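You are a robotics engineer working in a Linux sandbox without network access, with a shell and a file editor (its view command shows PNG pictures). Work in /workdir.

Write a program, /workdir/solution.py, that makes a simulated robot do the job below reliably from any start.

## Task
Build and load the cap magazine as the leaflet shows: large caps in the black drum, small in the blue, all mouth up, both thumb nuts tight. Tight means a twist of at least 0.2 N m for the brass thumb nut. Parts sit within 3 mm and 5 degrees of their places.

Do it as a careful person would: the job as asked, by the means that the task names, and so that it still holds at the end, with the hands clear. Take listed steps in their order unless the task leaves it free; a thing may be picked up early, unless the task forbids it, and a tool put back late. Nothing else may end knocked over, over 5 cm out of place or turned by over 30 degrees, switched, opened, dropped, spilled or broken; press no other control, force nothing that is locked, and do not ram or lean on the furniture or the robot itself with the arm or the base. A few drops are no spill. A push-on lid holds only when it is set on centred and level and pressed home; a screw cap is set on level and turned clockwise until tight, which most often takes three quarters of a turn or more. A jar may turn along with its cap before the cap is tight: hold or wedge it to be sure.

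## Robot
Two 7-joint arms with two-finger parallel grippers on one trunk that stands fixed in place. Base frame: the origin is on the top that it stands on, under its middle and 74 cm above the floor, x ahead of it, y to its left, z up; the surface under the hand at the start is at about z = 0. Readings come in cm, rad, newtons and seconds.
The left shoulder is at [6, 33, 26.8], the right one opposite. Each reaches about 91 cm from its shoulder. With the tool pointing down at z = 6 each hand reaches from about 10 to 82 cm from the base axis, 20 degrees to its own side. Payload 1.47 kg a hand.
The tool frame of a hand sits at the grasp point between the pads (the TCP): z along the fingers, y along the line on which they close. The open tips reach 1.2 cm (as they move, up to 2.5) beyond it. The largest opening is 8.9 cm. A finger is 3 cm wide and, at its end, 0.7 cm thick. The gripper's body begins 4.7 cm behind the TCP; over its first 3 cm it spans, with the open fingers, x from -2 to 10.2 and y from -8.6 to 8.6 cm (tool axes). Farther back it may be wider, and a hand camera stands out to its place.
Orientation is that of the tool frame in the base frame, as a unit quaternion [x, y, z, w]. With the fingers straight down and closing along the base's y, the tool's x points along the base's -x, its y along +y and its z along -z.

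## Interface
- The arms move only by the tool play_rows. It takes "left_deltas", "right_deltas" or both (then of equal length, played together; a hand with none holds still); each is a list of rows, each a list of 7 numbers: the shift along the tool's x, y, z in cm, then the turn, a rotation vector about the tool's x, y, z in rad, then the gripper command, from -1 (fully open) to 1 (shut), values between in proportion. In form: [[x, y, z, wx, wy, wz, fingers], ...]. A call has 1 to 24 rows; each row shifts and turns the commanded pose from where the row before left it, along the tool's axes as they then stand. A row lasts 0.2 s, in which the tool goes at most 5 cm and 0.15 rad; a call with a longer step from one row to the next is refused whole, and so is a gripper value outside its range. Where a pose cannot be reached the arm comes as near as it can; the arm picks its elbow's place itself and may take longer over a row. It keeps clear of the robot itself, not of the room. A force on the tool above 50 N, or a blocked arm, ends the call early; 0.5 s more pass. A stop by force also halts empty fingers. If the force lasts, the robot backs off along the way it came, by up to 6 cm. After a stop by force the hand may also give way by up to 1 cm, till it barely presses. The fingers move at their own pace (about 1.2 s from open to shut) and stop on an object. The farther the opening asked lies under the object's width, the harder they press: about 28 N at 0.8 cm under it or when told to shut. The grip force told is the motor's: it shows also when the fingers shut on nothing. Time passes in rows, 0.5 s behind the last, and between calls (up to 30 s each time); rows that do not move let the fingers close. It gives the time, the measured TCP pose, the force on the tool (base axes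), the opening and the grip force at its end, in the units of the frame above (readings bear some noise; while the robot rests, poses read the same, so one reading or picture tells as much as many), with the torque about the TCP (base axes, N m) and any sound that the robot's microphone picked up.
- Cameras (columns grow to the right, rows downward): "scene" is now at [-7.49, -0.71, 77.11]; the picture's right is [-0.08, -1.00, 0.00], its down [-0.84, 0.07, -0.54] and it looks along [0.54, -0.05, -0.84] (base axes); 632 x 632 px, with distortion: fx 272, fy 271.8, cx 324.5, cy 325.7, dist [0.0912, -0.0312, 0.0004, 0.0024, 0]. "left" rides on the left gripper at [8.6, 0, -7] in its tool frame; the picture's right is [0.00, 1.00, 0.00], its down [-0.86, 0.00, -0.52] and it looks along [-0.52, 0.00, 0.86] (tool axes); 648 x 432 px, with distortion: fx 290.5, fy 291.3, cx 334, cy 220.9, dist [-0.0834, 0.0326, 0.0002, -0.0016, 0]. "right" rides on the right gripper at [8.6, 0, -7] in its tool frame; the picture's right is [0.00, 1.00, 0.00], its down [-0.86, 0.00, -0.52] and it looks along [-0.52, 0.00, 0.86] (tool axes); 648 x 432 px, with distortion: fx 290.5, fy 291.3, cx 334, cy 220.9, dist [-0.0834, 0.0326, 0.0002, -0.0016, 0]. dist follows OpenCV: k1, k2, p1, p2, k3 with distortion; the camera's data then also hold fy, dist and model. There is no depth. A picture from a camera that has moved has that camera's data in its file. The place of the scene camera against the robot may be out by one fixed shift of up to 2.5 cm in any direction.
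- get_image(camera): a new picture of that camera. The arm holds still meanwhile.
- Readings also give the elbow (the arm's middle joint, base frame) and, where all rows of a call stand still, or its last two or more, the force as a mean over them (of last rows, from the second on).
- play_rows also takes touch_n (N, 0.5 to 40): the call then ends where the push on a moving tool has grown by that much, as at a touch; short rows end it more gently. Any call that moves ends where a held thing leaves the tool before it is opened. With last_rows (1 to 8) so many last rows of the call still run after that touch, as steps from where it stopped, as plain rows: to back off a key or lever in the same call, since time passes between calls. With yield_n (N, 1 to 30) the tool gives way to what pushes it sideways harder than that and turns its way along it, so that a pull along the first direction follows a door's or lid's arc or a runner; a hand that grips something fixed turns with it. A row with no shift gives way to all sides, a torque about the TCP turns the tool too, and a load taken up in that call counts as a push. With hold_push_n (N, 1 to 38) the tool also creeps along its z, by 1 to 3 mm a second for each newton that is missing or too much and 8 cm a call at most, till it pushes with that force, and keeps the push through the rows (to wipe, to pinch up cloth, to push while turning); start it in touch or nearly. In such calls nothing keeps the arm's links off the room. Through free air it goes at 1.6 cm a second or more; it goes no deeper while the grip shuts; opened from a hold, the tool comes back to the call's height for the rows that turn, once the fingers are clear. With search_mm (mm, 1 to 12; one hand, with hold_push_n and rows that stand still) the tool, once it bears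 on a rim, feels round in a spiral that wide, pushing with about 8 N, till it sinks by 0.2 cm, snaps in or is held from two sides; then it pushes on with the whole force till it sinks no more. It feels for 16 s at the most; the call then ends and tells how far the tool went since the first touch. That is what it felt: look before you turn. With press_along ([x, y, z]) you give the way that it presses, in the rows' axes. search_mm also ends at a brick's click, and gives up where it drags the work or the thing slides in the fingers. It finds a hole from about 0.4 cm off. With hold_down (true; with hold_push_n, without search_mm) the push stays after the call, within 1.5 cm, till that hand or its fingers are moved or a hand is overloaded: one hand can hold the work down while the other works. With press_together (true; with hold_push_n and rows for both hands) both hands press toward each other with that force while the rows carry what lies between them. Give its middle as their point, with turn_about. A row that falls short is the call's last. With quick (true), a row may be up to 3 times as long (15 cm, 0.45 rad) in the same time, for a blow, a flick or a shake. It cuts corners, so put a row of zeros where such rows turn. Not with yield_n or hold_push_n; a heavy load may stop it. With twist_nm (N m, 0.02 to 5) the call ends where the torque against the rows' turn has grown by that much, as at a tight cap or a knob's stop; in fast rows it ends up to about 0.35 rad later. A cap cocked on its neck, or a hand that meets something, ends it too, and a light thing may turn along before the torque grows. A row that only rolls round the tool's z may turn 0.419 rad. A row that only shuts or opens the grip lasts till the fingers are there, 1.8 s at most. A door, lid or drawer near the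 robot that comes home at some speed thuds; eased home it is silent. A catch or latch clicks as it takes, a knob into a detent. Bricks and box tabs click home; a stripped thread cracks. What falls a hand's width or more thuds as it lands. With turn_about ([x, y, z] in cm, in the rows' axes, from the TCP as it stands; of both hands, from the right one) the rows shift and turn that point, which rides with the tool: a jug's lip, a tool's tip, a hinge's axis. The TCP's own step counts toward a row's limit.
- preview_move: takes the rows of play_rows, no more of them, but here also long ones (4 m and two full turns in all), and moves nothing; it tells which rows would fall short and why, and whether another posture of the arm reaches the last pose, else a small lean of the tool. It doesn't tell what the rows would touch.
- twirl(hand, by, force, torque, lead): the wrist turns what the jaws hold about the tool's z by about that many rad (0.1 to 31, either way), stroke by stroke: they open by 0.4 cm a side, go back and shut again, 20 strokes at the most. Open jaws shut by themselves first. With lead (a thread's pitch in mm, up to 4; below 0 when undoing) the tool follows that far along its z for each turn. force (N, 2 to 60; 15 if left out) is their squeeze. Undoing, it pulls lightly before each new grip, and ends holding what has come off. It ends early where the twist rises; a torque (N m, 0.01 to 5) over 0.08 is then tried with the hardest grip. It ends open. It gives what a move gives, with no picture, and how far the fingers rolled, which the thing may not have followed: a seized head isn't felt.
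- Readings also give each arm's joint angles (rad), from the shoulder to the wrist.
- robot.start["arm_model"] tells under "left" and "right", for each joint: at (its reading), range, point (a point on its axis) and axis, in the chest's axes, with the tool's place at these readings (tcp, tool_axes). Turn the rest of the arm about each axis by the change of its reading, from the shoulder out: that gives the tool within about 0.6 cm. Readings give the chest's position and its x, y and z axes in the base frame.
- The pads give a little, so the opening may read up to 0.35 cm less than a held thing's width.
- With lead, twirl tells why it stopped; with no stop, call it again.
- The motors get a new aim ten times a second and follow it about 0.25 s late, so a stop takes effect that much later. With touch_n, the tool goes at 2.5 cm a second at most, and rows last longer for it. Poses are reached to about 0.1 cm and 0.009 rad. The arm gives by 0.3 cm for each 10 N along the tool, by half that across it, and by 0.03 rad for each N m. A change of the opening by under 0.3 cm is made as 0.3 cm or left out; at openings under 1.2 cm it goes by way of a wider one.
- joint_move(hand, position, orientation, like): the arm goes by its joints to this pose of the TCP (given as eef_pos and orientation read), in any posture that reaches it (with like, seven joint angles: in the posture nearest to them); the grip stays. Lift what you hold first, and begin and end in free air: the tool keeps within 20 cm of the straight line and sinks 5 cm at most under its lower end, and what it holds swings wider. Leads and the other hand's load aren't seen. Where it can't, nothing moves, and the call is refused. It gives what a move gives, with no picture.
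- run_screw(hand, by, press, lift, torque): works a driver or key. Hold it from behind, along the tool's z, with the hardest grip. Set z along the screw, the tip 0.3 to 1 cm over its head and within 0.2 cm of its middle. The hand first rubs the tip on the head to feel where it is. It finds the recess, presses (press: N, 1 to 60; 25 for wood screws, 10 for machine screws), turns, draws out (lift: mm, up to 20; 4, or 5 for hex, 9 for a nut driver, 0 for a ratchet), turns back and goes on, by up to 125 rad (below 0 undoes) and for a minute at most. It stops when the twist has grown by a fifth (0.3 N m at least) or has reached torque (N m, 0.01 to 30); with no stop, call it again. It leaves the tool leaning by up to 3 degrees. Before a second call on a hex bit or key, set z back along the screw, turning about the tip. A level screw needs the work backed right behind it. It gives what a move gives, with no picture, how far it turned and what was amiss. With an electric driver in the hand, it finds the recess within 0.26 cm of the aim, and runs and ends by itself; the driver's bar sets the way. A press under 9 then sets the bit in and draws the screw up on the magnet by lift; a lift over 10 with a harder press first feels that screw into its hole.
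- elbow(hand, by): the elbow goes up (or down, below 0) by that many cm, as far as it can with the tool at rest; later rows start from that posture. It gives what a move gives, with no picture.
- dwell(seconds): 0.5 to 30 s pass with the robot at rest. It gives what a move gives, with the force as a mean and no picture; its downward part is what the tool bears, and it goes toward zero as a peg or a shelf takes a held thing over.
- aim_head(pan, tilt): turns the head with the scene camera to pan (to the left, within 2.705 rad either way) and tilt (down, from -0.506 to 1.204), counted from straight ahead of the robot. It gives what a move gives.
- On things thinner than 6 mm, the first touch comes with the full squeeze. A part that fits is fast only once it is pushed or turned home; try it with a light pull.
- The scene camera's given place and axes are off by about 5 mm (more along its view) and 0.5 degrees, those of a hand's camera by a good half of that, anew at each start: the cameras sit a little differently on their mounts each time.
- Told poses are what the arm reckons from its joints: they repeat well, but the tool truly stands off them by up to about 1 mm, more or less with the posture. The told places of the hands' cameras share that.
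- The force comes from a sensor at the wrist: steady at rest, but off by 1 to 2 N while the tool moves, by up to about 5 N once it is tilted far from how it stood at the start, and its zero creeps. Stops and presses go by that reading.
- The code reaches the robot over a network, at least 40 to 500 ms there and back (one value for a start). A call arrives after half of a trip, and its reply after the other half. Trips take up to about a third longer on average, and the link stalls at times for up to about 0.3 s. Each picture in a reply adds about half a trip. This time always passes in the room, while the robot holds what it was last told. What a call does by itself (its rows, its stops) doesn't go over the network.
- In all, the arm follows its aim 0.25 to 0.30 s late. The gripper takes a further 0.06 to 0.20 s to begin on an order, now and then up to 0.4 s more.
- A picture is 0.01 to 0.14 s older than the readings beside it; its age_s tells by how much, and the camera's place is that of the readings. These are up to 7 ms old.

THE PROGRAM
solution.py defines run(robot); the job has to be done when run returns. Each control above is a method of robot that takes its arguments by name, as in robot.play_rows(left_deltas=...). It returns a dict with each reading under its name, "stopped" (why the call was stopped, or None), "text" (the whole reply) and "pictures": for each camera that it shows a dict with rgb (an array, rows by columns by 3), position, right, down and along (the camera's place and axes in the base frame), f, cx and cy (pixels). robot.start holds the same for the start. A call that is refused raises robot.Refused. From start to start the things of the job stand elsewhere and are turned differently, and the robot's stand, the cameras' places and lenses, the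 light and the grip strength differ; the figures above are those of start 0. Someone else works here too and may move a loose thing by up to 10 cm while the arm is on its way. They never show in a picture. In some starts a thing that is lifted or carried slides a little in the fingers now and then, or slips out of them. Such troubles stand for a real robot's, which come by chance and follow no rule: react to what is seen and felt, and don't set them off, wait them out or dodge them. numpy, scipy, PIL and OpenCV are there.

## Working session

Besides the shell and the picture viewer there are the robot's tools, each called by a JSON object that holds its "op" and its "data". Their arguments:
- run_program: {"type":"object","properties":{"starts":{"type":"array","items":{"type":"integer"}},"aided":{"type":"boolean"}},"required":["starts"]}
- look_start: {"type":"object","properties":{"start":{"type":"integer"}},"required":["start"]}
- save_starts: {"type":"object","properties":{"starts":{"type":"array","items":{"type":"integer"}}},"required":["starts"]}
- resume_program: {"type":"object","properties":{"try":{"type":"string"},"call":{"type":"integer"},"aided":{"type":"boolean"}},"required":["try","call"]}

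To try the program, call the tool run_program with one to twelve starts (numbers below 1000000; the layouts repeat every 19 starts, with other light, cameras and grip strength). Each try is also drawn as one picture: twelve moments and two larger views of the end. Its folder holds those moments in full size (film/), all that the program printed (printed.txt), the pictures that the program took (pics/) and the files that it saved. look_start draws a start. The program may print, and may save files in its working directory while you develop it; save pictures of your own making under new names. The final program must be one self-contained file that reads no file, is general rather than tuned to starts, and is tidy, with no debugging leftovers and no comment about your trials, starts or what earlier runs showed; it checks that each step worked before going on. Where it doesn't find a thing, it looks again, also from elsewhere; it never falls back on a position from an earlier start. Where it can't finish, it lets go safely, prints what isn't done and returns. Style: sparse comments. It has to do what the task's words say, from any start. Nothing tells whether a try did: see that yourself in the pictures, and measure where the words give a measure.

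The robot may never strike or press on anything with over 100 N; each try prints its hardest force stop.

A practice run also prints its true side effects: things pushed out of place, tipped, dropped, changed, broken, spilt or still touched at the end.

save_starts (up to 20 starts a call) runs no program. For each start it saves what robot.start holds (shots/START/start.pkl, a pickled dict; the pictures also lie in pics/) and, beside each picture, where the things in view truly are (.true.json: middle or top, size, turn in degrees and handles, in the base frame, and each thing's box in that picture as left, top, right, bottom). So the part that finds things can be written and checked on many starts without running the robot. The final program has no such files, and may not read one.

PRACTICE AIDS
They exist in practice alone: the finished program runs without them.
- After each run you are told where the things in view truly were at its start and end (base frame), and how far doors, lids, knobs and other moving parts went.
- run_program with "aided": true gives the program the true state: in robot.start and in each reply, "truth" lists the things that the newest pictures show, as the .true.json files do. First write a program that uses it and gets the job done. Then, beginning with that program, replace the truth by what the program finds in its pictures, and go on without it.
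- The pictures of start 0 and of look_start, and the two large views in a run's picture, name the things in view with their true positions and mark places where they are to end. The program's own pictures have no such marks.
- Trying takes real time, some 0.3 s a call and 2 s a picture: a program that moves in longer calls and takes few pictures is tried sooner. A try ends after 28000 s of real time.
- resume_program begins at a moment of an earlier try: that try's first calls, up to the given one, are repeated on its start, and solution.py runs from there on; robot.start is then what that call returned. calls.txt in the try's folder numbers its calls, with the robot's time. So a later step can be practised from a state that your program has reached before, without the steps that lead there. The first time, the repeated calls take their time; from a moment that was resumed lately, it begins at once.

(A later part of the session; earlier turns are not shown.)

```bash
cd /workdir && ls && wc -l src/*.py
```

```text
__pycache__
build.sh
exp_head.py
geo1.py
geo2.py
geo3.py
geo4.py
kin0.py
lg.sh
mont.py
off.py
pics
runs
shots
solution.py
src
start0
sub.py
tmp
vis0.py
   91 src/a_geometry.py
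  110 src/b_parts.py
  155 src/c_vision.py
  198 src/d_finding.py
  268 src/e_arm.py
  168 src/f_table.py
  146 src/g_moves.py
  119 src/h_survey.py
  209 src/i_handle.py
  157 src/j_job.py
  111 src/z_dev.py
 1732 total
```

```bash
cd /workdir && cat src/a_*.py src/b_*.py src/e_*.py
```

```text
"""Builds and loads the cap magazine: drums, caps, cover, thumb nuts. Lengths in cm, angles in rad."""
import itertools
from dataclasses import dataclass
from functools import cached_property

import cv2
import numpy as np
from scipy.optimize import least_squares
from scipy.spatial.transform import Rotation

UP = np.array([0.0, 0.0, 1.0])


def unit(v):
    return v / (np.linalg.norm(v, axis=-1, keepdims=True) + 1e-12)


def dot(a, b):
    return (a * b).sum(-1)


def cross(a, b):
    return a[..., [1, 2, 0]] * b[..., [2, 0, 1]] - a[..., [2, 0, 1]] * b[..., [1, 2, 0]]


def wrap(angle, period=2 * np.pi):
    return (angle + period / 2) % period - period / 2


def ramp(value, low, high):
    return np.clip((value - low) / (high - low), 0, 1)


def frame(at=(0, 0, 0), turn=(0, 0, 0)):
    """Poses (4 x 4) from places and rotation vectors."""
    at, turn = np.broadcast_arrays(np.asarray(at, float), np.asarray(turn, float))
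    pose = np.zeros(at.shape[:-1] + (4, 4))
    pose[..., :3, :3] = Rotation.from_rotvec(turn.reshape(-1, 3).copy()).as_matrix().reshape(at.shape + (3,))
    pose[..., :3, 3] = at
    pose[..., 3, 3] = 1
    return pose


def yawed(angle):
    return frame(turn=np.multiply.outer(angle, UP))


def pitched(angle):
    return frame(turn=np.multiply.outer(angle, (0, 1, 0)))


def raised(pose, height):
    return frame(np.multiply.outer(height, UP)) @ pose


def place_of(pose):
    return pose[..., :3, 3]


def turn_of(pose):
    return Rotation.from_matrix(pose[..., :3, :3]).as_rotvec()


def yaw_of(pose):
    return np.arctan2(-pose[..., 0, 1], pose[..., 1, 1])


def apart(a, b):
    """Distance over the table between two poses."""
    return np.linalg.norm((place_of(a) - place_of(b))[..., :2], axis=-1)


def carried(pose, points):
    return np.asarray(points, float) @ np.swapaxes(pose[..., :3, :3], -1, -2) + pose[..., None, :3, 3]


def box(xs, ys, zs):
    return np.array(list(itertools.product(xs, ys, zs)), float)


def lathe(*profile, at=(0, 0), sides=36):
    """Points of a round body from its (radius, height) pairs."""
    a = np.arange(sides) * 2 * np.pi / sides
    return np.vstack([np.c_[at[0] + r * np.cos(a), at[1] + r * np.sin(a), np.full(sides, z)] for r, z in profile])


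def slab(half_x, half_y, corner, *heights):
    """Points of a plate with round corners."""
    centres = itertools.product((corner - half_x, half_x - corner), (corner - half_y, half_y - corner))
    return np.vstack([lathe(*[(corner, z) for z in heights], at=at) for at in centres])


# The things of the job. Each has its origin in the middle of its foot.

@dataclass(frozen=True, eq=False)
class Kind:
    name: str
    tint: str
    body: np.ndarray        # the convex piece that shows in that tint
    edges: tuple            # convex outlines for a fine fit
    solids: tuple           # prisms to keep clear of: half x, half y, corner radius, top
    count: int = 1
    period: float = 0.0     # turn after which it looks the same, 0 if round
    width: float = 0.0      # where it is gripped
    floor: float = 0.0      # height of the finger tips over its foot
    clear: float = 0.55     # least score of a fine fit

    @property
    def height(self):
        return max(solid[3] for solid in self.solids)

    @cached_property
    def radius(self):
        return np.linalg.norm(self.body[:, :2], axis=1).max()

    @cached_property
    def shell(self):
        """Points over its foot and around its rim."""
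        if not self.period:
            return self.body[::3]
        half_x, half_y, corner, top = self.solids[0]
        grid = box(np.arange(-12, 12.1, 1.5), np.arange(-12, 12.1, 1.5), (0,))
        inside = np.linalg.norm(np.maximum(abs(grid[:, :2]) - (half_x, half_y), 0), axis=1) < corner
        rim = np.unique(slab(half_x + corner, half_y + corner, corner, 0, top).round(3), axis=0)
        return np.vstack([grid[inside], rim[::3]])


BASE_TOP, DISC_TOP, POST_TOP, STUD_TOP = 1.4, 1.4, 4.1, 5.6
POST_OFFSET, POCKET_RING, NUT_FOOT = 5.6, 3.6, 4.6
POCKETS = yawed(np.radians([90, 30, 150, -30, -150, -90])) @ frame((POCKET_RING, 0, 0))
SCREWS = box((-5.2, 5.2), (-11.6, 11.6), (BASE_TOP,))
LABELS = box((-5.6, 5.6), (-POST_OFFSET, POST_OFFSET), (BASE_TOP,))


def cap(name, radius, height, floor):
    dome = [(radius * np.sin(a), radius * (1 - np.cos(a))) for a in (0.4, 0.8, 1.2, np.pi / 2)]
    body = lathe(*dome, (radius, height))
    return Kind(name, "copper", body, (body, lathe((0.78 * radius, height))), ((0, 0, radius, height),),
                count=6, width=2 * radius, floor=floor)


def drum(name, tint, pocket):
    body = lathe((4.9, 0), (4.9, DISC_TOP), sides=60)
    pockets = [lathe((pocket, DISC_TOP), at=at[:2]) for at in place_of(POCKETS)]
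    return Kind(name, tint, body, (body, *pockets), ((0, 0, 4.9, DISC_TOP), (0, 0, 1.3, 2.6)),
                period=np.pi / 3, width=2.6, floor=1.5)


LARGE_CAP = cap("large cap", 0.8, 2.0, 0.8)
SMALL_CAP = cap("small cap", 0.65, 1.6, 0.65)
BLACK_DRUM = drum("black drum", "dark", 0.9)
BLUE_DRUM = drum("blue drum", "blue", 0.75)
KNOB = lathe((0.7, 0.5), (1.16, 1.5), (1.16, 2.95))
PANE = (slab(5.2, 11, 4, 0.4), *[lathe((1.05, 0.4), at=(0, y)) for y in (-9.15, 9.15)])
COVER = Kind("cover", "dark", KNOB, (*PANE, KNOB), ((1.2, 7, 4, 0.45), (0, 0, 1.2, 3.1)),
             period=np.pi, width=2.4, floor=1.2, clear=0.38)
NUT_BODY = lathe((0.9, 0), (1.35, 0.7), (1.35, 1.8))
NUT = Kind("thumb nut", "brass", NUT_BODY, (NUT_BODY, lathe((0.43, 1.8))), ((0, 0, 1.35, 1.8),),
           count=2, width=2.7, floor=0.6)
HOLDER = Kind("cap holder", "white", slab(3.8, 5.8, 0.8, 0, 1.5), (), ((3, 5, 0.8, 1.5),), count=2, period=np.pi)
BASE = Kind("base", "copper", slab(6.4, 12.8, 1.2, 0, BASE_TOP), (), ((5.2, 11.6, 1.2, BASE_TOP),), period=np.pi)
POST = lathe((0.85, BASE_TOP), (0.85, POST_TOP), (0.45, STUD_TOP))
SCREW = lathe((0.47, 0.03))
LEAFLET_LEAN, LEAFLET_DEPTH, LEAFLET_TOP = 13.4, 19.3, 26.5
LEAFLET = np.vstack([box((x,), np.linspace(-21, 21, 8), (z,)) for x, z in (
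    *np.outer(np.linspace(0, 1, 7), (LEAFLET_LEAN, LEAFLET_TOP)), (LEAFLET_DEPTH, 0))])
METALS = ("copper", "brass")
DRUMS = (BLACK_DRUM, BLUE_DRUM)
CAPS = (LARGE_CAP, SMALL_CAP)
POCKET_FLOORS = (1.7, 1.9)
LOOSE = (*DRUMS, COVER, HOLDER, NUT, *CAPS)


@dataclass(eq=False)
class Thing:
    kind: Kind
    pose: np.ndarray
    quality: float = 1.0

    @property
    def middle(self):
        return carried(self.pose, [(0, 0, self.kind.height / 2)])[0]

    @property
    def bottom(self):
        return carried(self.pose, self.kind.shell)[:, 2].min()

    @property
    def upright(self):
        return self.pose[2, 2] > 0.999

    @property
    def on_table(self):
        return self.bottom < 0.2 and (self.upright or not self.kind.period)


@dataclass(eq=False)
class Seat(Thing):
    """A part's place in the magazine."""
    mouth: float = STUD_TOP     # height at which the part's foot meets its guide
    filled: bool = False

# The robot.

SHOULDERS = {"left": np.array([6.0, 33.0, 26.8]), "right": np.array([6.0, -33.0, 26.8])}
JOINT_LOW = np.array([-1.4, -1.25, -1.0, -0.5, -2.6, 0.3, -2.85])
JOINT_HIGH = np.array([2.9, 1.9, 1.0, 3.1, 2.6, 2.5, 2.85])
CAMERA = np.array([8.6, 0.0, -7.0])
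OPEN = 8.8
PAD = 1.5
# Prisms: x, y, yaw, half x, half y, corner radius, bottom, top.
MAST = np.array([(0, 0, 0, 0, 0, 5.2, 0, 5.5), (-2, 0, 0, 8.8, 2, 0.9, 5, 11), (-1.5, 0, 0, 1, 0, 2.7, 5, 24),
                 (-5, 0, 0, 2, 0, 3, 24, 46), (-8, 0, 0, 2, 0, 3.5, 46, 70), (-8, 0, 0, 2, 3, 7, 68, 90)], float)
COLUMNS = np.array([(x, y, 0, 0, 0, *size) for x, y, _ in SHOULDERS.values()
                    for size in ((6.4, 0, 1.5), (5.3, 0, 17), (7.5, 17, 34))], float)


class Trouble(Exception):
    """A step went wrong in a way that another attempt may put right."""


class Refusal(Trouble):
    """The robot would not do what was asked, and has not moved."""


def unhindered(stopped):
    if stopped:
        raise Trouble(stopped)


def hand_down(yaw=0.0, tilt=0.0):
    """Fingers down; the camera is toward the robot at yaw 0 and sinks as the tilt grows."""
    return yawed(yaw) @ pitched(np.pi - np.asarray(tilt, float))


def tip_length(width):
    return np.interp(width, (2.2, 3.1, 4.4, 6.7, 8.9), (2.51, 2.47, 2.35, 1.96, 1.22))


def finger_clouds(width):
    """Convex pieces of the gripper that its own camera sees, in the tool frame."""
    half, tip = width / 2, tip_length(width)
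    clouds = [box((-2.1, 2.1), (-4.4, 4.4), (-4.9, -7))]
    for s in (-1, 1):
        clouds += [box((-PAD, PAD), (s * half, s * (half + 0.65)), (tip, tip - 4.3)),
                   box((-1, 1), (s * half, s * (half + 1.2)), (tip - 1.2, tip - 4.3)),
                   np.r_[box((-PAD, PAD), (s * half, s * (half + 1.6)), (tip - 3.9, tip - 5.3)),
                         box((-PAD, PAD), (s * 1.2, s * 3), (-6.5,))],
                   np.r_[box((-0.8, 0.8), (s * half, s * (half + 1.6)), (tip - 4.4,)),
                         box((-0.8, 0.8), (s * (0.75 * half + 5.1),), (-4.2 - 0.1 * width, -5.4))]]
    return clouds


def hand_balls(width):
    """Points and balls (x, y, z, radius) that cover the hand, in the tool frame."""
    half, tip = width / 2, tip_length(width)
    side = [(x, y, tip - z, 0) for x, y, z in box(np.linspace(-PAD, PAD, 5), (half, half + 0.65), (0, 0.9))]
    side += [(x, y, tip - z, 0) for x, y, z in box((-PAD, PAD), (half, half + 0.65), (1.8, 2.8, 3.8))]
    side += [(x, half + 1.2, tip - z, 0) for x in (-1, 0, 1) for z in (1.1, 2.4)]
    side += [(x, half + 0.7, tip - 4.7, 1.0) for x in (-0.6, 0.6)]
    side += [(0, half + 2.3, -4.3, 1.1), (0, 0.75 * half + 4.1, -5.3, 1.1), (0, 2.3, -7, 2.4), (0, 1.2, -10.5, 3.2),
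             (0, 1, -14, 3.8), (0, 4.6, -15, 1.6)]
    middle = [(0, 0, -7, 2.3), (9.4, 0, -8.3, 2.0), (6.3, 0, -11, 1.2), (0, 0, -18, 4.2), (0, 0, -22.5, 4.6),
              (0, 0, -27, 5.0)]
    return np.array(side + [(x, -y, z, r) for x, y, z, r in side] + middle)


def posture(side, poses):
    """Joint angles with the elbow up, and their slack (below 0 if out of reach)."""
    shoulder, along = SHOULDERS[side], poses[..., :3, 2]
    upper, fore = np.hypot(5.25, 29.3), np.hypot(7.75, 34.25)
    flange = place_of(poses) - 24.7 * along - shoulder
    crank = unit(cross(cross(UP, place_of(poses) - shoulder), -along))
    for _ in range(8):
        wrist = flange - 7.6 * crank
        span, out = np.linalg.norm(wrist, axis=-1), unit(wrist * (1, 1, 0))
        lean = np.arctan2(dot(wrist, out), wrist[..., 2])
        first = lean - np.arccos(np.clip((upper ** 2 + span ** 2 - fore ** 2) / (2 * upper * span), -1, 1))
        second = lean + np.arccos(np.clip((fore ** 2 + span ** 2 - upper ** 2) / (2 * fore * span), -1, 1))
        second = second + np.arctan2(7.75, 34.25)
        forearm = out * np.sin(second)[..., None] + UP * np.cos(second)[..., None]
        across = cross(UP, out)
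        hinge = unit(cross(forearm, along))
        hinge = hinge * np.sign(dot(hinge, across))[..., None]
        crank = cross(along, hinge)

    def angle(a, b, axis):
        return np.arctan2(dot(cross(a, b), axis), dot(a, b))

    sign = -1 if side == "left" else 1
    lift = first - np.arctan2(5.25, 29.3)
    joints = np.stack([sign * np.arctan2(out[..., 1], out[..., 0]), lift, 0 * lift, second - lift,
                       sign * angle(across, hinge, forearm), angle(forearm, along, hinge),
                       sign * angle(crank, poses[..., :3, 0], along)], -1)
    room = np.minimum(upper + fore - 0.8 - span, dot(flange, out) - 10)
    room = np.where(np.linalg.norm(flange - 7.6 * crank - wrist, axis=-1) < 0.2, room, -1)
    return joints, np.minimum(room / 4, np.minimum(joints - JOINT_LOW, JOINT_HIGH - joints).min(-1) / 0.3)


def placed_balls(poses, balls):
    centres = carried(poses, balls[:, :3])
    return np.concatenate([centres, np.broadcast_to(balls[:, 3:], centres.shape[:-1] + (1,))], -1)


def clearance(balls, prisms, within=5.0):
    """Least gap between each set of balls and any of the prisms, as far as it is within a distance."""
    sets = balls.reshape(-1, *balls.shape[-2:])
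    low = (sets[..., :3] - sets[..., 3:]).min(0, initial=np.inf)[:, None] - within
    high = (sets[..., :3] + sets[..., 3:]).max(0, initial=-np.inf)[:, None] + within
    reach = (np.hypot(prisms[:, 3], prisms[:, 4]) + prisms[:, 5])[:, None]
    near = (low < np.c_[prisms[:, :2] + reach, prisms[:, 7]]) & (high > np.c_[prisms[:, :2] - reach, prisms[:, 6]])
    ball, prism = np.nonzero(near.all(-1))
    x, y, yaw, half_x, half_y, corner, bottom, top = prisms[prism].astype(np.float32).T
    at_x, at_y, at_z, radius = np.moveaxis(balls.astype(np.float32), -1, 0)[..., ball]
    dx, dy = at_x - x, at_y - y
    u, v = abs(dx * np.cos(yaw) + dy * np.sin(yaw)) - half_x, abs(dy * np.cos(yaw) - dx * np.sin(yaw)) - half_y

    def outside(a, b):
        return np.hypot(np.maximum(a, 0), np.maximum(b, 0)) + np.minimum(np.maximum(a, b), 0)

    return (outside(outside(u, v) - corner, np.maximum(at_z - top, bottom - at_z)) - radius).min(-1, initial=within)


def line(start, end, stride, spin=None):
    """Evenly spaced poses after start up to end; spin is the turn about the vertical, which may be the long way."""
    spin = wrap(yaw_of(end) - yaw_of(start)) if spin is None else spin
    rest = turn_of(np.linalg.inv(start) @ yawed(-spin) @ end)
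    shift = place_of(end) - place_of(start)
    count = max(np.linalg.norm(shift) / stride, (abs(spin) + np.linalg.norm(rest)) / min(0.14, 0.04 * stride + 0.01))
    share = np.linspace(0, 1, int(count) + 2)[1:]
    poses = yawed(share * spin) @ start @ frame(turn=np.outer(share, rest))
    poses[:, :3, 3] = place_of(start) + np.outer(share, shift)
    return poses


class Arm:
    def __init__(self, robot, side, readings):
        self.robot, self.side, self.readings = robot, side, readings
        self.model = {key: np.array(value, float) for key, value in robot.start["arm_model"][side].items()}
        self.tool = frame(self.model["tcp"], Rotation.from_matrix(self.model["tool_axes"].T).as_rotvec())
        self.offset = self.mount = np.eye(4)
        self.opening = OPEN

    @property
    def pose(self):
        turn = Rotation.from_quat(self.readings[self.side + "_orientation"]).as_rotvec()
        return self.offset @ frame(self.readings[self.side + "_eef_pos"], turn)

    @property
    def width(self):
        return self.readings[self.side + "_width"]

    @property
    def joints(self):
        return np.array(self.readings[self.side + "_joint angles"])

    @property
    def holds(self):
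        return self.width > self.opening + 0.35

    def call(self, control, **arguments):
        try:
            reply = getattr(self.robot, control)(**arguments)
        except self.robot.Refused as refusal:
            raise Refusal(f"{control} was refused: {refusal}") from refusal
        self.readings.update(reply)
        return reply.get("stopped")

    def rows(self, poses):
        steps = np.linalg.inv(np.concatenate([[self.pose], poses[:-1]])) @ poses
        fingers = np.clip(1 - (self.opening + 0.04) / 4.44, -1, 1)
        return np.c_[place_of(steps), turn_of(steps), np.full(len(steps), fingers)].round(6).tolist()

    def follow(self, poses, **options):
        """Plays rows through the poses; gives the reason if that was stopped."""
        rows = self.rows(poses)
        for first in range(0, len(rows), 24):
            stopped = self.call("play_rows", **{self.side + "_deltas": rows[first:first + 24]}, **options)
            if stopped:
                return stopped
        return None

    def slide(self, goal, stride=3.0, **options):
        return self.follow(line(self.pose, goal, stride), **options)

    def lower(self, goal, stride, **options):
        """Comes straight down to a pose; gives the height by which it stays short."""
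        drop = self.pose[2, 3] - goal[2, 3]
        self.follow(raised(goal, np.linspace(drop, 0, int(abs(drop) / stride) + 2)[1:]), **options)
        return self.pose[2, 3] - goal[2, 3]

    def feel(self, width_mm, force):
        down = -self.pose[2, :3]
        self.follow(self.pose[None], hold_push_n=force, search_mm=width_mm, press_along=down.tolist())

    def open(self, opening):
        if abs(opening - self.width) > 0.3:
            self.grip(opening)
        self.opening = opening

    def grip(self, opening):
        self.opening = opening
        self.follow(self.pose[None])

    def swing(self, goal):
        return self.call("joint_move", hand=self.side, position=(place_of(goal) - place_of(self.offset)).tolist(),
                         orientation=Rotation.from_matrix(goal[:3, :3]).as_quat().tolist(),
                         like=posture(self.side, goal)[0].tolist())

    def chain(self, joints):
        """For joint angles: a point on each joint's axis, the axes, and the tool's pose."""
        points, axes = self.model["point"], self.model["axis"]
        links = frame(points, (joints - self.model["at"])[..., None] * axes) @ frame(-points)
        moved = frame(SHOULDERS[self.side] * UP)
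        for k in range(7):
            moved = links[..., k, :, :] = moved @ links[..., k, :, :]
        return carried(links, points[:, None])[..., 0, :], dot(links[..., :3, :3], axes[:, None]), moved @ self.tool

    def track(self, joints, poses):
        """The joint angles that rows through these poses bring about, or None if the arm can't follow."""
        path = []
        for pose in poses:
            for _ in range(2):
                points, axes, tool = self.chain(joints)
                error = np.r_[(place_of(pose) - place_of(tool)) / 100, turn_of(pose @ np.linalg.inv(tool))]
                lever = np.c_[cross(axes, place_of(tool) - points) / 100, axes]
                joints = joints + lever @ np.linalg.solve(lever.T @ lever + 1e-5 * np.eye(6), error)
            if abs(error).max() > 0.004 or (abs(joints - self.model["range"].T) < 0.08).any():
                return None
            path.append(joints)

    def arc(self, joints, goal):
        """The joint angles along a swing to a pose, or None if that would stray too far to be allowed."""
        end, slack = posture(self.side, goal)
        path = np.linspace(joints, end, int(abs(end - joints).max() / 0.04) + 12)
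        places = place_of(self.chain(path)[2])
        sag = places[[0, -1], 2].min() - places[:, 2].min()
        bulge = np.linalg.norm(places - np.linspace(places[0], places[-1], len(path)), axis=1).max()
        return path if slack > 0 and sag < 3.5 and bulge < 17 else None

    def balls(self, joints, width, load=()):
        """Balls that cover the arm, its hand and the points of a load."""
        points, axes, tool = self.chain(joints)
        upper, elbow, wrist = np.moveaxis(points, -2, 0)[2:5]
        outer, back, aside = np.moveaxis(axes, -2, 0)[3:6] * np.sign(SHOULDERS[self.side][1])
        links = [(upper, 5.5), (elbow, 5.5), (elbow + 6.3 * outer, 5.3), (wrist + 27 * back, 6),
                 (wrist + 27 * back + 6 * outer, 5.3), (wrist + 18 * back, 5), (wrist + 9 * back + 4 * aside, 5.3),
                 (wrist + 6 * aside, 5), (wrist, 5.8)]
        links = np.stack([np.insert(centre, 3, radius, axis=-1) for centre, radius in links], -2)
        hand = np.vstack([hand_balls(width), np.insert(np.reshape(load, (-1, 3)), 3, 0, axis=1)])
        return np.concatenate([placed_balls(tool, hand), links], -2)

    def prisms(self, pose):
        """The arm in a pose, as an obstacle to the other one."""
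        balls = self.balls(posture(self.side, pose)[0], OPEN)
        return np.array([(x, y, 0, 0, 0, r + 2, z - r - 1, z + r + 1) for x, y, z, r in balls if r > 1.5])

    def look(self):
        """A picture from the hand's camera, taken once the arm has come to rest."""
        for _ in range(3):
            before = place_of(self.pose)
            self.call("get_image", camera=self.side)
            if np.linalg.norm(place_of(self.pose) - before) < 0.22:
                break
        view = View(self.readings["pictures"][self.side])
        view.correct(self.offset, self.mount)
        view.hide([carried(self.pose, cloud) for cloud in finger_clouds(self.width)])
        return view
```

```bash
cd /workdir && cat src/f_*.py src/g_*.py src/h_*.py
```

```text
# What is known about the table.

WALL = 47.0


def prisms_of(kind, pose):
    x, y, z = place_of(pose)
    if pose[2, 2] > 0.999:
        return [(x, y, yaw_of(pose), *solid[:3], -1, z + solid[3]) for solid in kind.solids]
    body = carried(pose, np.vstack([kind.body, kind.shell]))
    (x, y), sides, angle = cv2.minAreaRect(body[:, :2].astype(np.float32))
    corner = min(sides) / 4
    return [(x, y, np.radians(angle), *(np.divide(sides, 2) - corner), corner, -1, body[:, 2].max())]


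def beside(spots, prisms):
    """The distance over the table from each spot to the nearest of the prisms."""
    flat = np.array(prisms, float).reshape(-1, 8) * (1, 1, 1, 1, 1, 1, 0, 0) + (0, 0, 0, 0, 0, 0, -99, 99)
    return clearance(np.insert(spots, 3, 0, axis=-1)[..., None, :], flat, 99.0)


class Table:
    def __init__(self, bench, leaflet):
        self.bench = bench
        self.leaflet = np.linalg.inv(bench) @ leaflet
        self.loose, self.seats = [], []
        self.spots = carried(bench, box(np.arange(-40, 45, 3.0), np.arange(-62, 63, 3.0), (0,)))
        self.bare = np.zeros(len(self.spots), bool)
        self.unseen = np.ones(len(self.spots), bool)

    @property
    def posts(self):
        return self.bench @ frame(box((0,), (-POST_OFFSET, POST_OFFSET), (0,)))

    def lay_out(self, blue_end):
        """Works out the places of all parts, in the leaflet's order."""
        posts = self.posts[::int(blue_end)]
        self.seats = [Seat(kind, raised(post, BASE_TOP)) for kind, post in zip(DRUMS, posts)]
        for kind, floor, post in zip(CAPS, POCKET_FLOORS, posts):
            pockets = sorted(raised(post @ POCKETS, floor), key=lambda pocket: apart(pocket, self.bench).round(1))
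            self.seats += [Seat(kind, pocket, mouth=BASE_TOP + DISC_TOP) for pocket in pockets]
        self.seats += [Seat(COVER, raised(self.bench, POST_TOP)), *[Seat(NUT, raised(p, NUT_FOOT)) for p in posts]]

    @property
    def mounted(self):
        return [seat for seat in self.seats if seat.filled]

    def like(self, kind):
        return [thing for thing in self.loose if thing.kind is kind]

    def missing(self, kinds, counts=lambda thing: True):
        things = [*filter(counts, self.loose), *self.mounted]
        return [kind for kind in kinds if sum(t.kind is kind for t in things) < kind.count]

    def furniture(self):
        def prism(pose, *size):
            return (*place_of(pose)[:2], yaw_of(pose), *size)

        found = [*prisms_of(BASE, self.bench), prism(self.bench @ frame((WALL + 50, 0, 0)), 50, 200, 0, -1, 200)]
        for post in self.posts:
            found += [prism(post, 0, 0, 0.8, -1, POST_TOP), prism(post, 0, 0, 0.45, -1, STUD_TOP)]
        for share in np.arange(8) / 8:
            front = share * LEAFLET_LEAN
            step = self.bench @ self.leaflet @ frame(((front + LEAFLET_DEPTH) / 2, 0, 0))
            found.append(prism(step, (LEAFLET_DEPTH - front) / 2, 21.5, 0.7, -1, (share + 0.15) * LEAFLET_TOP))
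        return np.vstack([found, MAST, COLUMNS])

    def obstacles(self, without=None):
        things = [t for t in self.loose + self.mounted if t is not without]
        return np.vstack([self.furniture(), *[prisms_of(t.kind, t.pose) for t in things]])

    def ledges(self):
        """The flat tops on which a dropped part may come to lie, highest first."""
        flat = [Thing(BASE, self.bench), *[t for t in self.loose + self.mounted if t.kind.period and t.upright]]
        return sorted((prisms_of(t.kind, t.pose)[0] for t in flat), key=lambda prism: -prism[-1])

    def floor_under(self, view, pixel):
        for ledge in self.ledges():
            if beside(view.ground(pixel, ledge[-1] + 0.7), ledge) < 0.1:
                return ledge[-1]
        return None

    def absorb(self, view):
        """Brings the list of loose things up to date from a view."""
        view.hide([carried(self.bench @ self.leaflet, LEAFLET * (1, 1.03, 1.05))])
        view.hide([slab(hx + r - 0.3, hy + r - 0.3, r - 0.3, *np.linspace(low, high, 4)) + (x, y, 0)
                   for x, y, _, hx, hy, r, low, high in np.vstack([MAST[:4], COLUMNS])])
        view.hide([carried(seat.pose, seat.kind.body) for seat in self.mounted if not seat.kind.period])
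        whole, base = view.open.copy(), carried(self.bench, BASE.body)
        view.hide([base, *[carried(seat.pose, seat.kind.edges[0]) for seat in self.mounted]])
        view.grade()
        found = find_things(view, LOOSE, lambda pixel: 0.0)
        ledges = self.ledges()
        self.merge(view, [t for t in found if t.kind.period or beside(t.middle, ledges) > 0])
        self.note_seen(view)
        view.open = whole
        self.find_strays(view, view.shadow(base, 2))
        view.open = whole

    def find_strays(self, view, base):
        """Looks for the parts that are not on the table on top of the magazine and of other things."""
        kinds = self.missing({seat.kind: None for seat in self.seats}, lambda thing: thing.on_table)
        if not kinds:
            return
        view.open = view.open.copy()
        for seat in self.seats:
            if seat.kind in kinds and seat.kind in CAPS and not seat.filled and sits(view, seat):
                seat.filled = True
                view.hide([carried(seat.pose, seat.kind.body)])
                self.loose = [thing for thing in self.loose if not self.same_place(thing, seat)]
            if seat.filled and seat.kind in DRUMS:
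                base &= ~view.shadow(carried(seat.pose, seat.kind.body * (0.97, 0.97, 1)))
            if seat.filled and seat.kind.period:
                view.tints[seat.kind.tint][view.shadow(carried(seat.pose, seat.kind.body), 3)] = 0
        view.discount(base)
        view.hide([carried(post, POST) for post in self.posts])
        view.hide([carried(t.pose, t.kind.body) for t in self.loose if t.on_table and not t.kind.period])
        self.merge(view, find_things(view, kinds, lambda pixel: self.floor_under(view, pixel)))

    def merge(self, view, found):
        for old in list(self.loose):
            rivals = [new for new in found if self.same_place(old, new)]
            if rivals:
                new = max(rivals, key=lambda thing: thing.quality)
                moved = np.linalg.norm(old.middle - new.middle) > 0.8 and new.quality > 0.45
                if new.quality > 0.85 * old.quality or moved:
                    self.loose.remove(old)
                else:
                    found = [thing for thing in found if thing is not new]
            elif self.is_gone(view, old):
                self.loose.remove(old)
        self.loose += found

    def note_seen(self, view):
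        pixels = view.project(self.spots)
        sharp = np.linalg.norm(self.spots - place_of(view.eye), axis=1) < 50
        sharp &= (self.spots - place_of(view.eye)) @ view.eye[:3, 2] > 1
        clear = cv2.erode(view.open, np.ones((15, 15)))
        self.unseen &= ~(sharp & (view.sample(clear, pixels) > 0.9))
        self.bare |= sharp & (view.sample(clear * view.tints["table"], pixels) > 0.6)

    @staticmethod
    def same_place(a, b):
        gap = np.linalg.norm((a.middle - b.middle)[:2])
        if a.kind is b.kind:
            return gap < 1.2 * a.kind.solids[0][2] + a.kind.solids[0][3] / 4 + 2 * a.kind.solids[0][0]
        return gap < 1.1

    @staticmethod
    def is_gone(view, thing):
        ray = thing.middle - place_of(view.eye)
        if np.linalg.norm(ray) > 50 or ray @ view.eye[:3, 2] < 3:
            return False
        area = view.shadow(carried(thing.pose, thing.kind.body)) & (view.open > 0)
        if area.sum() < 1.5 * (thing.kind.radius * view.scale(thing.middle)) ** 2:
            return False
        return view.tints[thing.kind.tint][area].mean() < 0.3

    def doubt(self, place, reach):
        """Has the table around a place looked at again."""
        self.unseen |= np.linalg.norm((self.spots - place)[:, :2], axis=1) < reach

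    def forget(self, thing):
        if thing in self.loose:
            self.loose.remove(thing)
        self.doubt(thing.middle, 14)


# Getting about.

SPINS = np.arange(24) * np.pi / 12
LIFT = 4.2


class Mover:
    """Moves one arm at a time over the table while the other one is parked."""

    def __init__(self, robot):
        self.robot = robot
        self.readings = dict(robot.start)
        self.arms = [Arm(robot, side, self.readings) for side in SHOULDERS]
        self.active = None
        self.table = None
        self.berths, self.troubles = {}, []

    def other(self, arm):
        return self.arms[1 - self.arms.index(arm)]

    @staticmethod
    def folded(arm, outward):
        bearing = outward * np.sign(SHOULDERS[arm.side][1])
        return frame(SHOULDERS[arm.side] * (1, 1, 0)) @ yawed(bearing) @ frame((31, 0, 39)) @ hand_down(np.pi)

    def parking(self, arm):
        """A pose in which an arm is out of the other's way, and the room that it takes there."""
        if arm not in self.berths:
            walls = self.table.furniture()[:-len(COLUMNS)]
            poses = [self.folded(arm, outward) for outward in (1.1, 0.5, 0.0)]
            pose = next((p for p in poses if self.gaps(arm, posture(arm.side, p)[0], OPEN, walls) > 4), poses[-1])
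            self.berths[arm] = pose, arm.prisms(pose)
        return self.berths[arm]

    def park(self):
        self.go(self.active, self.parking(self.active)[0])

    def use(self, arm):
        if self.active not in (arm, None):
            self.park()
        self.active = arm

    def obstacles(self, arm, without=None):
        return np.vstack([self.table.obstacles(without), self.parking(self.other(arm))[1]])

    @staticmethod
    def gaps(arm, joints, width, obstacles, load=(), skim=False):
        """The room around the arm at these joint angles; with skim, what it stays just above doesn't count."""
        balls = arm.balls(joints, width, load)
        lowest = balls[..., 2] - balls[..., 3]
        if skim:
            obstacles = obstacles[obstacles[:, 7] > lowest.min() - 0.08]
        return np.minimum(clearance(balls, obstacles), (lowest + (balls[..., 3] == 0)).min(-1))

    def strain(self, arm, poses, width, obstacles, rise=0.0):
        """What it costs to come straight down to each pose; infinite where that can't be done."""
        cost = np.zeros(len(poses))
        for lifted in {0.0, rise}:
            joints, slack = posture(arm.side, raised(poses, lifted))
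            cost += np.where(slack > 0, 0.6 * (1 - np.clip(slack, 0, 1)) ** 2 + 6 * ramp(joints[:, 0], 1.2, 1.7), np.inf)
            able = np.isfinite(cost)
            if able.any():
                gap = self.gaps(arm, joints[able], width, obstacles, skim=True)
                cost[able] += np.where(gap > 0.05, 4 * (1 - np.clip(gap / 0.9, 0, 1)) ** 2, np.inf)
        return cost

    def travel(self, arm, poses):
        """Roughly the seconds that it takes to get to each pose."""
        start = arm.pose if self.active in (arm, None) else self.parking(arm)[0]
        roll = abs(posture(arm.side, poses)[0][..., 6] - posture(arm.side, start)[0][6])
        change = 4.0 * (self.active not in (arm, None))
        return np.linalg.norm(place_of(poses) - place_of(start), axis=-1) / 25 + roll + change

    def ways(self, arm, start, goal, by_rows):
        """Lists of legs (end, spin) to try, the better ones first; a leg without a spin is a swing by the joints."""
        def level(pose, height):
            return raised(pose, max(0.0, height - pose[2, 3]))

        top = max(start[2, 3], goal[2, 3])
        heights = [0, *(top + np.array([0, 1.5, 3, 6, 10])), *[h for h in (24, 32, 39) if h > top + 12]]
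        short = wrap(yaw_of(goal) - yaw_of(start))
        manners = [(short, short - 2 * np.pi * np.sign(short)), (None,)]
        for spins in manners if by_rows else manners[::-1]:
            for height, spin in itertools.product(heights, spins):
                yield [(level(start, height), 0.0), (level(goal, height), spin), (goal, 0.0)]
        for bearing, height, first, last in itertools.product((0.0, -0.5), (39, 22), (0, 14, 30), (0, 14, 30)):
            hub = raised(self.folded(arm, bearing), height - 39)
            yield [(level(start, first), 0.0), (hub, None), (level(goal, last), None), (goal, 0.0)]

    def way(self, arm, goal, load, refused):
        """The legs (start, end, spin) of a way that is as clear as a margin asks, or else as its ends are."""
        obstacles, width = self.obstacles(arm), max(arm.width, arm.opening)
        ends = self.gaps(arm, np.array([arm.joints, posture(arm.side, goal)[0]]), width, obstacles, load).min()
        by_rows = dot(arm.pose[:3, 2], goal[:3, 2]) > 0.6 and (len(load) > 0 or self.travel(arm, goal) < 0.7)
        for share, way in itertools.product((1.0, 0.45), self.ways(arm, arm.pose, goal, by_rows)):
            legs, start, joints = [], arm.pose, arm.joints
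            for end, spin in way:
                if np.allclose(start, end, atol=0.01):
                    continue
                if spin is None and (len(refused) > 2 or any(np.allclose(end, to, atol=2) for to in refused)):
                    break
                path = arm.arc(joints, end) if spin is None else arm.track(joints, line(start, end, 1.2, spin))
                margin = min(share * (1.8 if spin is None else 1.1), ends - 0.15)
                if path is None or self.gaps(arm, path, width, obstacles, load).min() < margin:
                    break
                legs.append((start, end, spin))
                start, joints = end, path[-1]
            else:
                return legs
        raise Trouble("there is no free way")

    def go(self, arm, goal, load=(), refused=()):
        """Moves the tool, and the points of a load given in its frame, to a pose."""
        self.use(arm)
        for swings, legs in itertools.groupby(self.way(arm, goal, load, refused), lambda leg: leg[2] is None):
            if swings:
                for _, end, _ in legs:
                    try:
                        unhindered(arm.swing(end))
                    except Refusal:
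                        return self.go(arm, goal, load, (*refused, end))
            else:
                poses = np.concatenate([line(a, b, 3.5 if len(load) else 4.5, spin) for a, b, spin in legs])
                unhindered(arm.follow(np.concatenate([poses, poses[-1:]])))
        if np.linalg.norm(place_of(arm.pose) - place_of(goal)) > 1.0:
            raise Trouble("the arm fell short")

    def lookout(self, arms, target, distance, roll=None):
        """An arm and its pose for looking down at a target from a distance."""
        options = []
        for arm, tilt in itertools.product(arms, (-0.35, 0.0, -0.6, 0.3)):
            poses = frame(target) @ hand_down(SPINS, tilt) @ frame(-CAMERA - distance * np.array([-0.45, 0, 0.89]))
            cost = self.strain(arm, poses, OPEN, self.obstacles(arm)) + 2.5 * abs(tilt + 0.3)
            joints = posture(arm.side, poses)[0]
            cost += 5 * (self.gaps(arm, joints, OPEN, self.obstacles(arm)) < 2.5)
            if roll is None:
                cost += 0.3 * self.travel(arm, poses)
            else:
                cost += 3 * abs(joints[:, 6] - roll)
            options.append((cost.min(), arm, poses[cost.argmin()]))
        cost, arm, pose = min(options, key=lambda option: option[0])
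        if not np.isfinite(cost):
            raise Trouble("there is no place to look from")
        return arm, pose

# Getting to know the table.

class Surveyor(Mover):

    def fold_arms(self):
        for arm in self.arms:
            goal = self.folded(arm, 0.0)
            try:
                arm.swing(goal)
            except Refusal:
                arm.slide(frame(place_of(goal)) @ hand_down(yaw_of(arm.pose)), 4.5)
                arm.swing(goal)

    def find_bench(self):
        for aim in (None, (0.0, 1.0), (0.5, 0.9), (-0.5, 0.9), (0.0, 0.7)):
            if aim:
                self.robot.aim_head(pan=aim[0], tilt=aim[1])
            view = View(self.robot.get_image(camera="scene")["pictures"]["scene"])
            view.grade()
            base = find_base(view)
            found = None if base is None else find_leaflet(view, base)
            if found:
                return Table(*found)
        raise Trouble("the base and the leaflet are not to be seen")

    def calibrate_cameras(self):
        """Looks at the base's screws with each hand from several sides; gives the views."""
        table, views, sights = self.table, [], []
        arms = sorted(self.arms, key=lambda a: -np.linalg.norm(SHOULDERS[a.side] - place_of(table.bench)))
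        self.active = arms[1]
        for arm in arms:
            good = 0
            for roll, distance in ((2.2, 27), (0.0, 22), (-2.2, 30), (-1.1, 24), (1.1, 24), (0.0, 32)):
                view = self.view_of([arm], place_of(table.bench), distance, roll)
                if view is None:
                    continue
                orange = ramp(view.colour[..., 0] - view.colour[..., 2], 0.3, 0.9)
                ways = np.vstack([slides(2.5, 0.05), (0, 0, 0.6, 0, 0, 0)])
                bench, score, _ = view.fit(table.bench, [BASE.body], ways, orange)
                screws = find_screws(view, bench) if score > 0.35 else []
                sights += [(arm.side, view, index, view.project(place)) for index, place in screws]
                views.append((arm, view))
                good += len(screws) > 2
                if screws:
                    table.bench = raised(bench, -bench[2, 3])
                if good == 3:
                    break
            if good < 2:
                raise Trouble(f"the {arm.side} camera does not see the base's screws")
        table.bench, fixes, error = calibrate(sights, table.bench)
        if error > 0.8:
            raise Trouble("the cameras do not agree on the base")
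        for arm, view in views:
            arm.offset, arm.mount = fixes[arm.side]
            view.correct(arm.offset, arm.mount)
        return [view for _, view in views]

    def read_labels(self, views):
        """The sign of the base's y at the end that the blue label marks."""
        blue = np.zeros(len(LABELS))
        for view, (index, label) in itertools.product(views, enumerate(LABELS)):
            pixels = view.project(carried(self.table.bench, label + box((-0.3, 0, 0.3), np.linspace(-1, 1, 7), (0,))))
            colour = view.sample(view.colour, pixels)
            blue[index] += ((colour[:, 2] - colour[:, 0] > 0.5) * view.sample(view.open, pixels)).sum()
        if blue.max() < 5:
            raise Trouble("the labels on the base are not to be seen")
        return np.sign(LABELS[blue.argmax(), 1])

    def view_of(self, arms, target, distance, roll=None):
        """A picture of a place from a distance, or None if no hand gets there."""
        try:
            arm, pose = self.lookout(arms, target, distance, roll)
            self.use(arm)
            arm.open(OPEN)
            self.go(arm, pose)
        except Trouble as trouble:
            self.troubles.append(str(trouble))
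            return None
        return arm.look()

    def search(self, kinds, around, looks):
        """Looks over the parts of the table not seen yet, nearest first, until no thing of these kinds is missing."""
        table = self.table
        table.unseen &= beside(table.spots, table.furniture()[:-len(MAST) - len(COLUMNS)]) > 1.5
        table.unseen &= clearance(np.insert(table.spots, 3, 0, axis=1)[:, None], np.vstack([MAST, COLUMNS])) > 1.5
        for _ in range(looks):
            if not table.missing(kinds) or not table.unseen.any():
                break
            spots = table.spots[table.unseen]
            crowd = (np.linalg.norm(spots[:, None] - spots, axis=-1) < 12).sum(1)
            first = spots[(np.linalg.norm((spots - around)[:, :2], axis=1) - 3 * np.sqrt(crowd)).argmin()]
            table.unseen &= np.linalg.norm(table.spots - first, axis=1) > 4
            view = self.view_of(self.arms, first, 33)
            if view:
                table.absorb(view)

    def seek(self, kind):
        """Looks for the parts of a kind whose place is not known; tells whether any is left to take."""
        table, near = self.table, place_of(self.active.pose) * (1, 1, 0)
        base = place_of(table.bench)
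        for target, distance, roll in ((near, 24, None), (base, 24, -1.6), (near, 30, 0.0), (base, 24, 1.6)):
            view = table.missing([kind]) and self.view_of([self.active], target, distance, roll)
            if view:
                table.absorb(view)
        self.search([kind], near, 4)
        if table.missing([kind]) and not table.like(kind):
            table.doubt(near, 200)
            self.search([kind], near, 24)
        return bool(table.like(kind)) or not table.missing([kind])

    def survey(self):
        self.fold_arms()
        self.table = table = self.find_bench()
        views = self.calibrate_cameras()
        for view in views:
            table.absorb(view)
        self.search(LOOSE, carried(table.bench, [(-8, 0, 0)])[0], 14)
        table.lay_out(self.read_labels(views))
```

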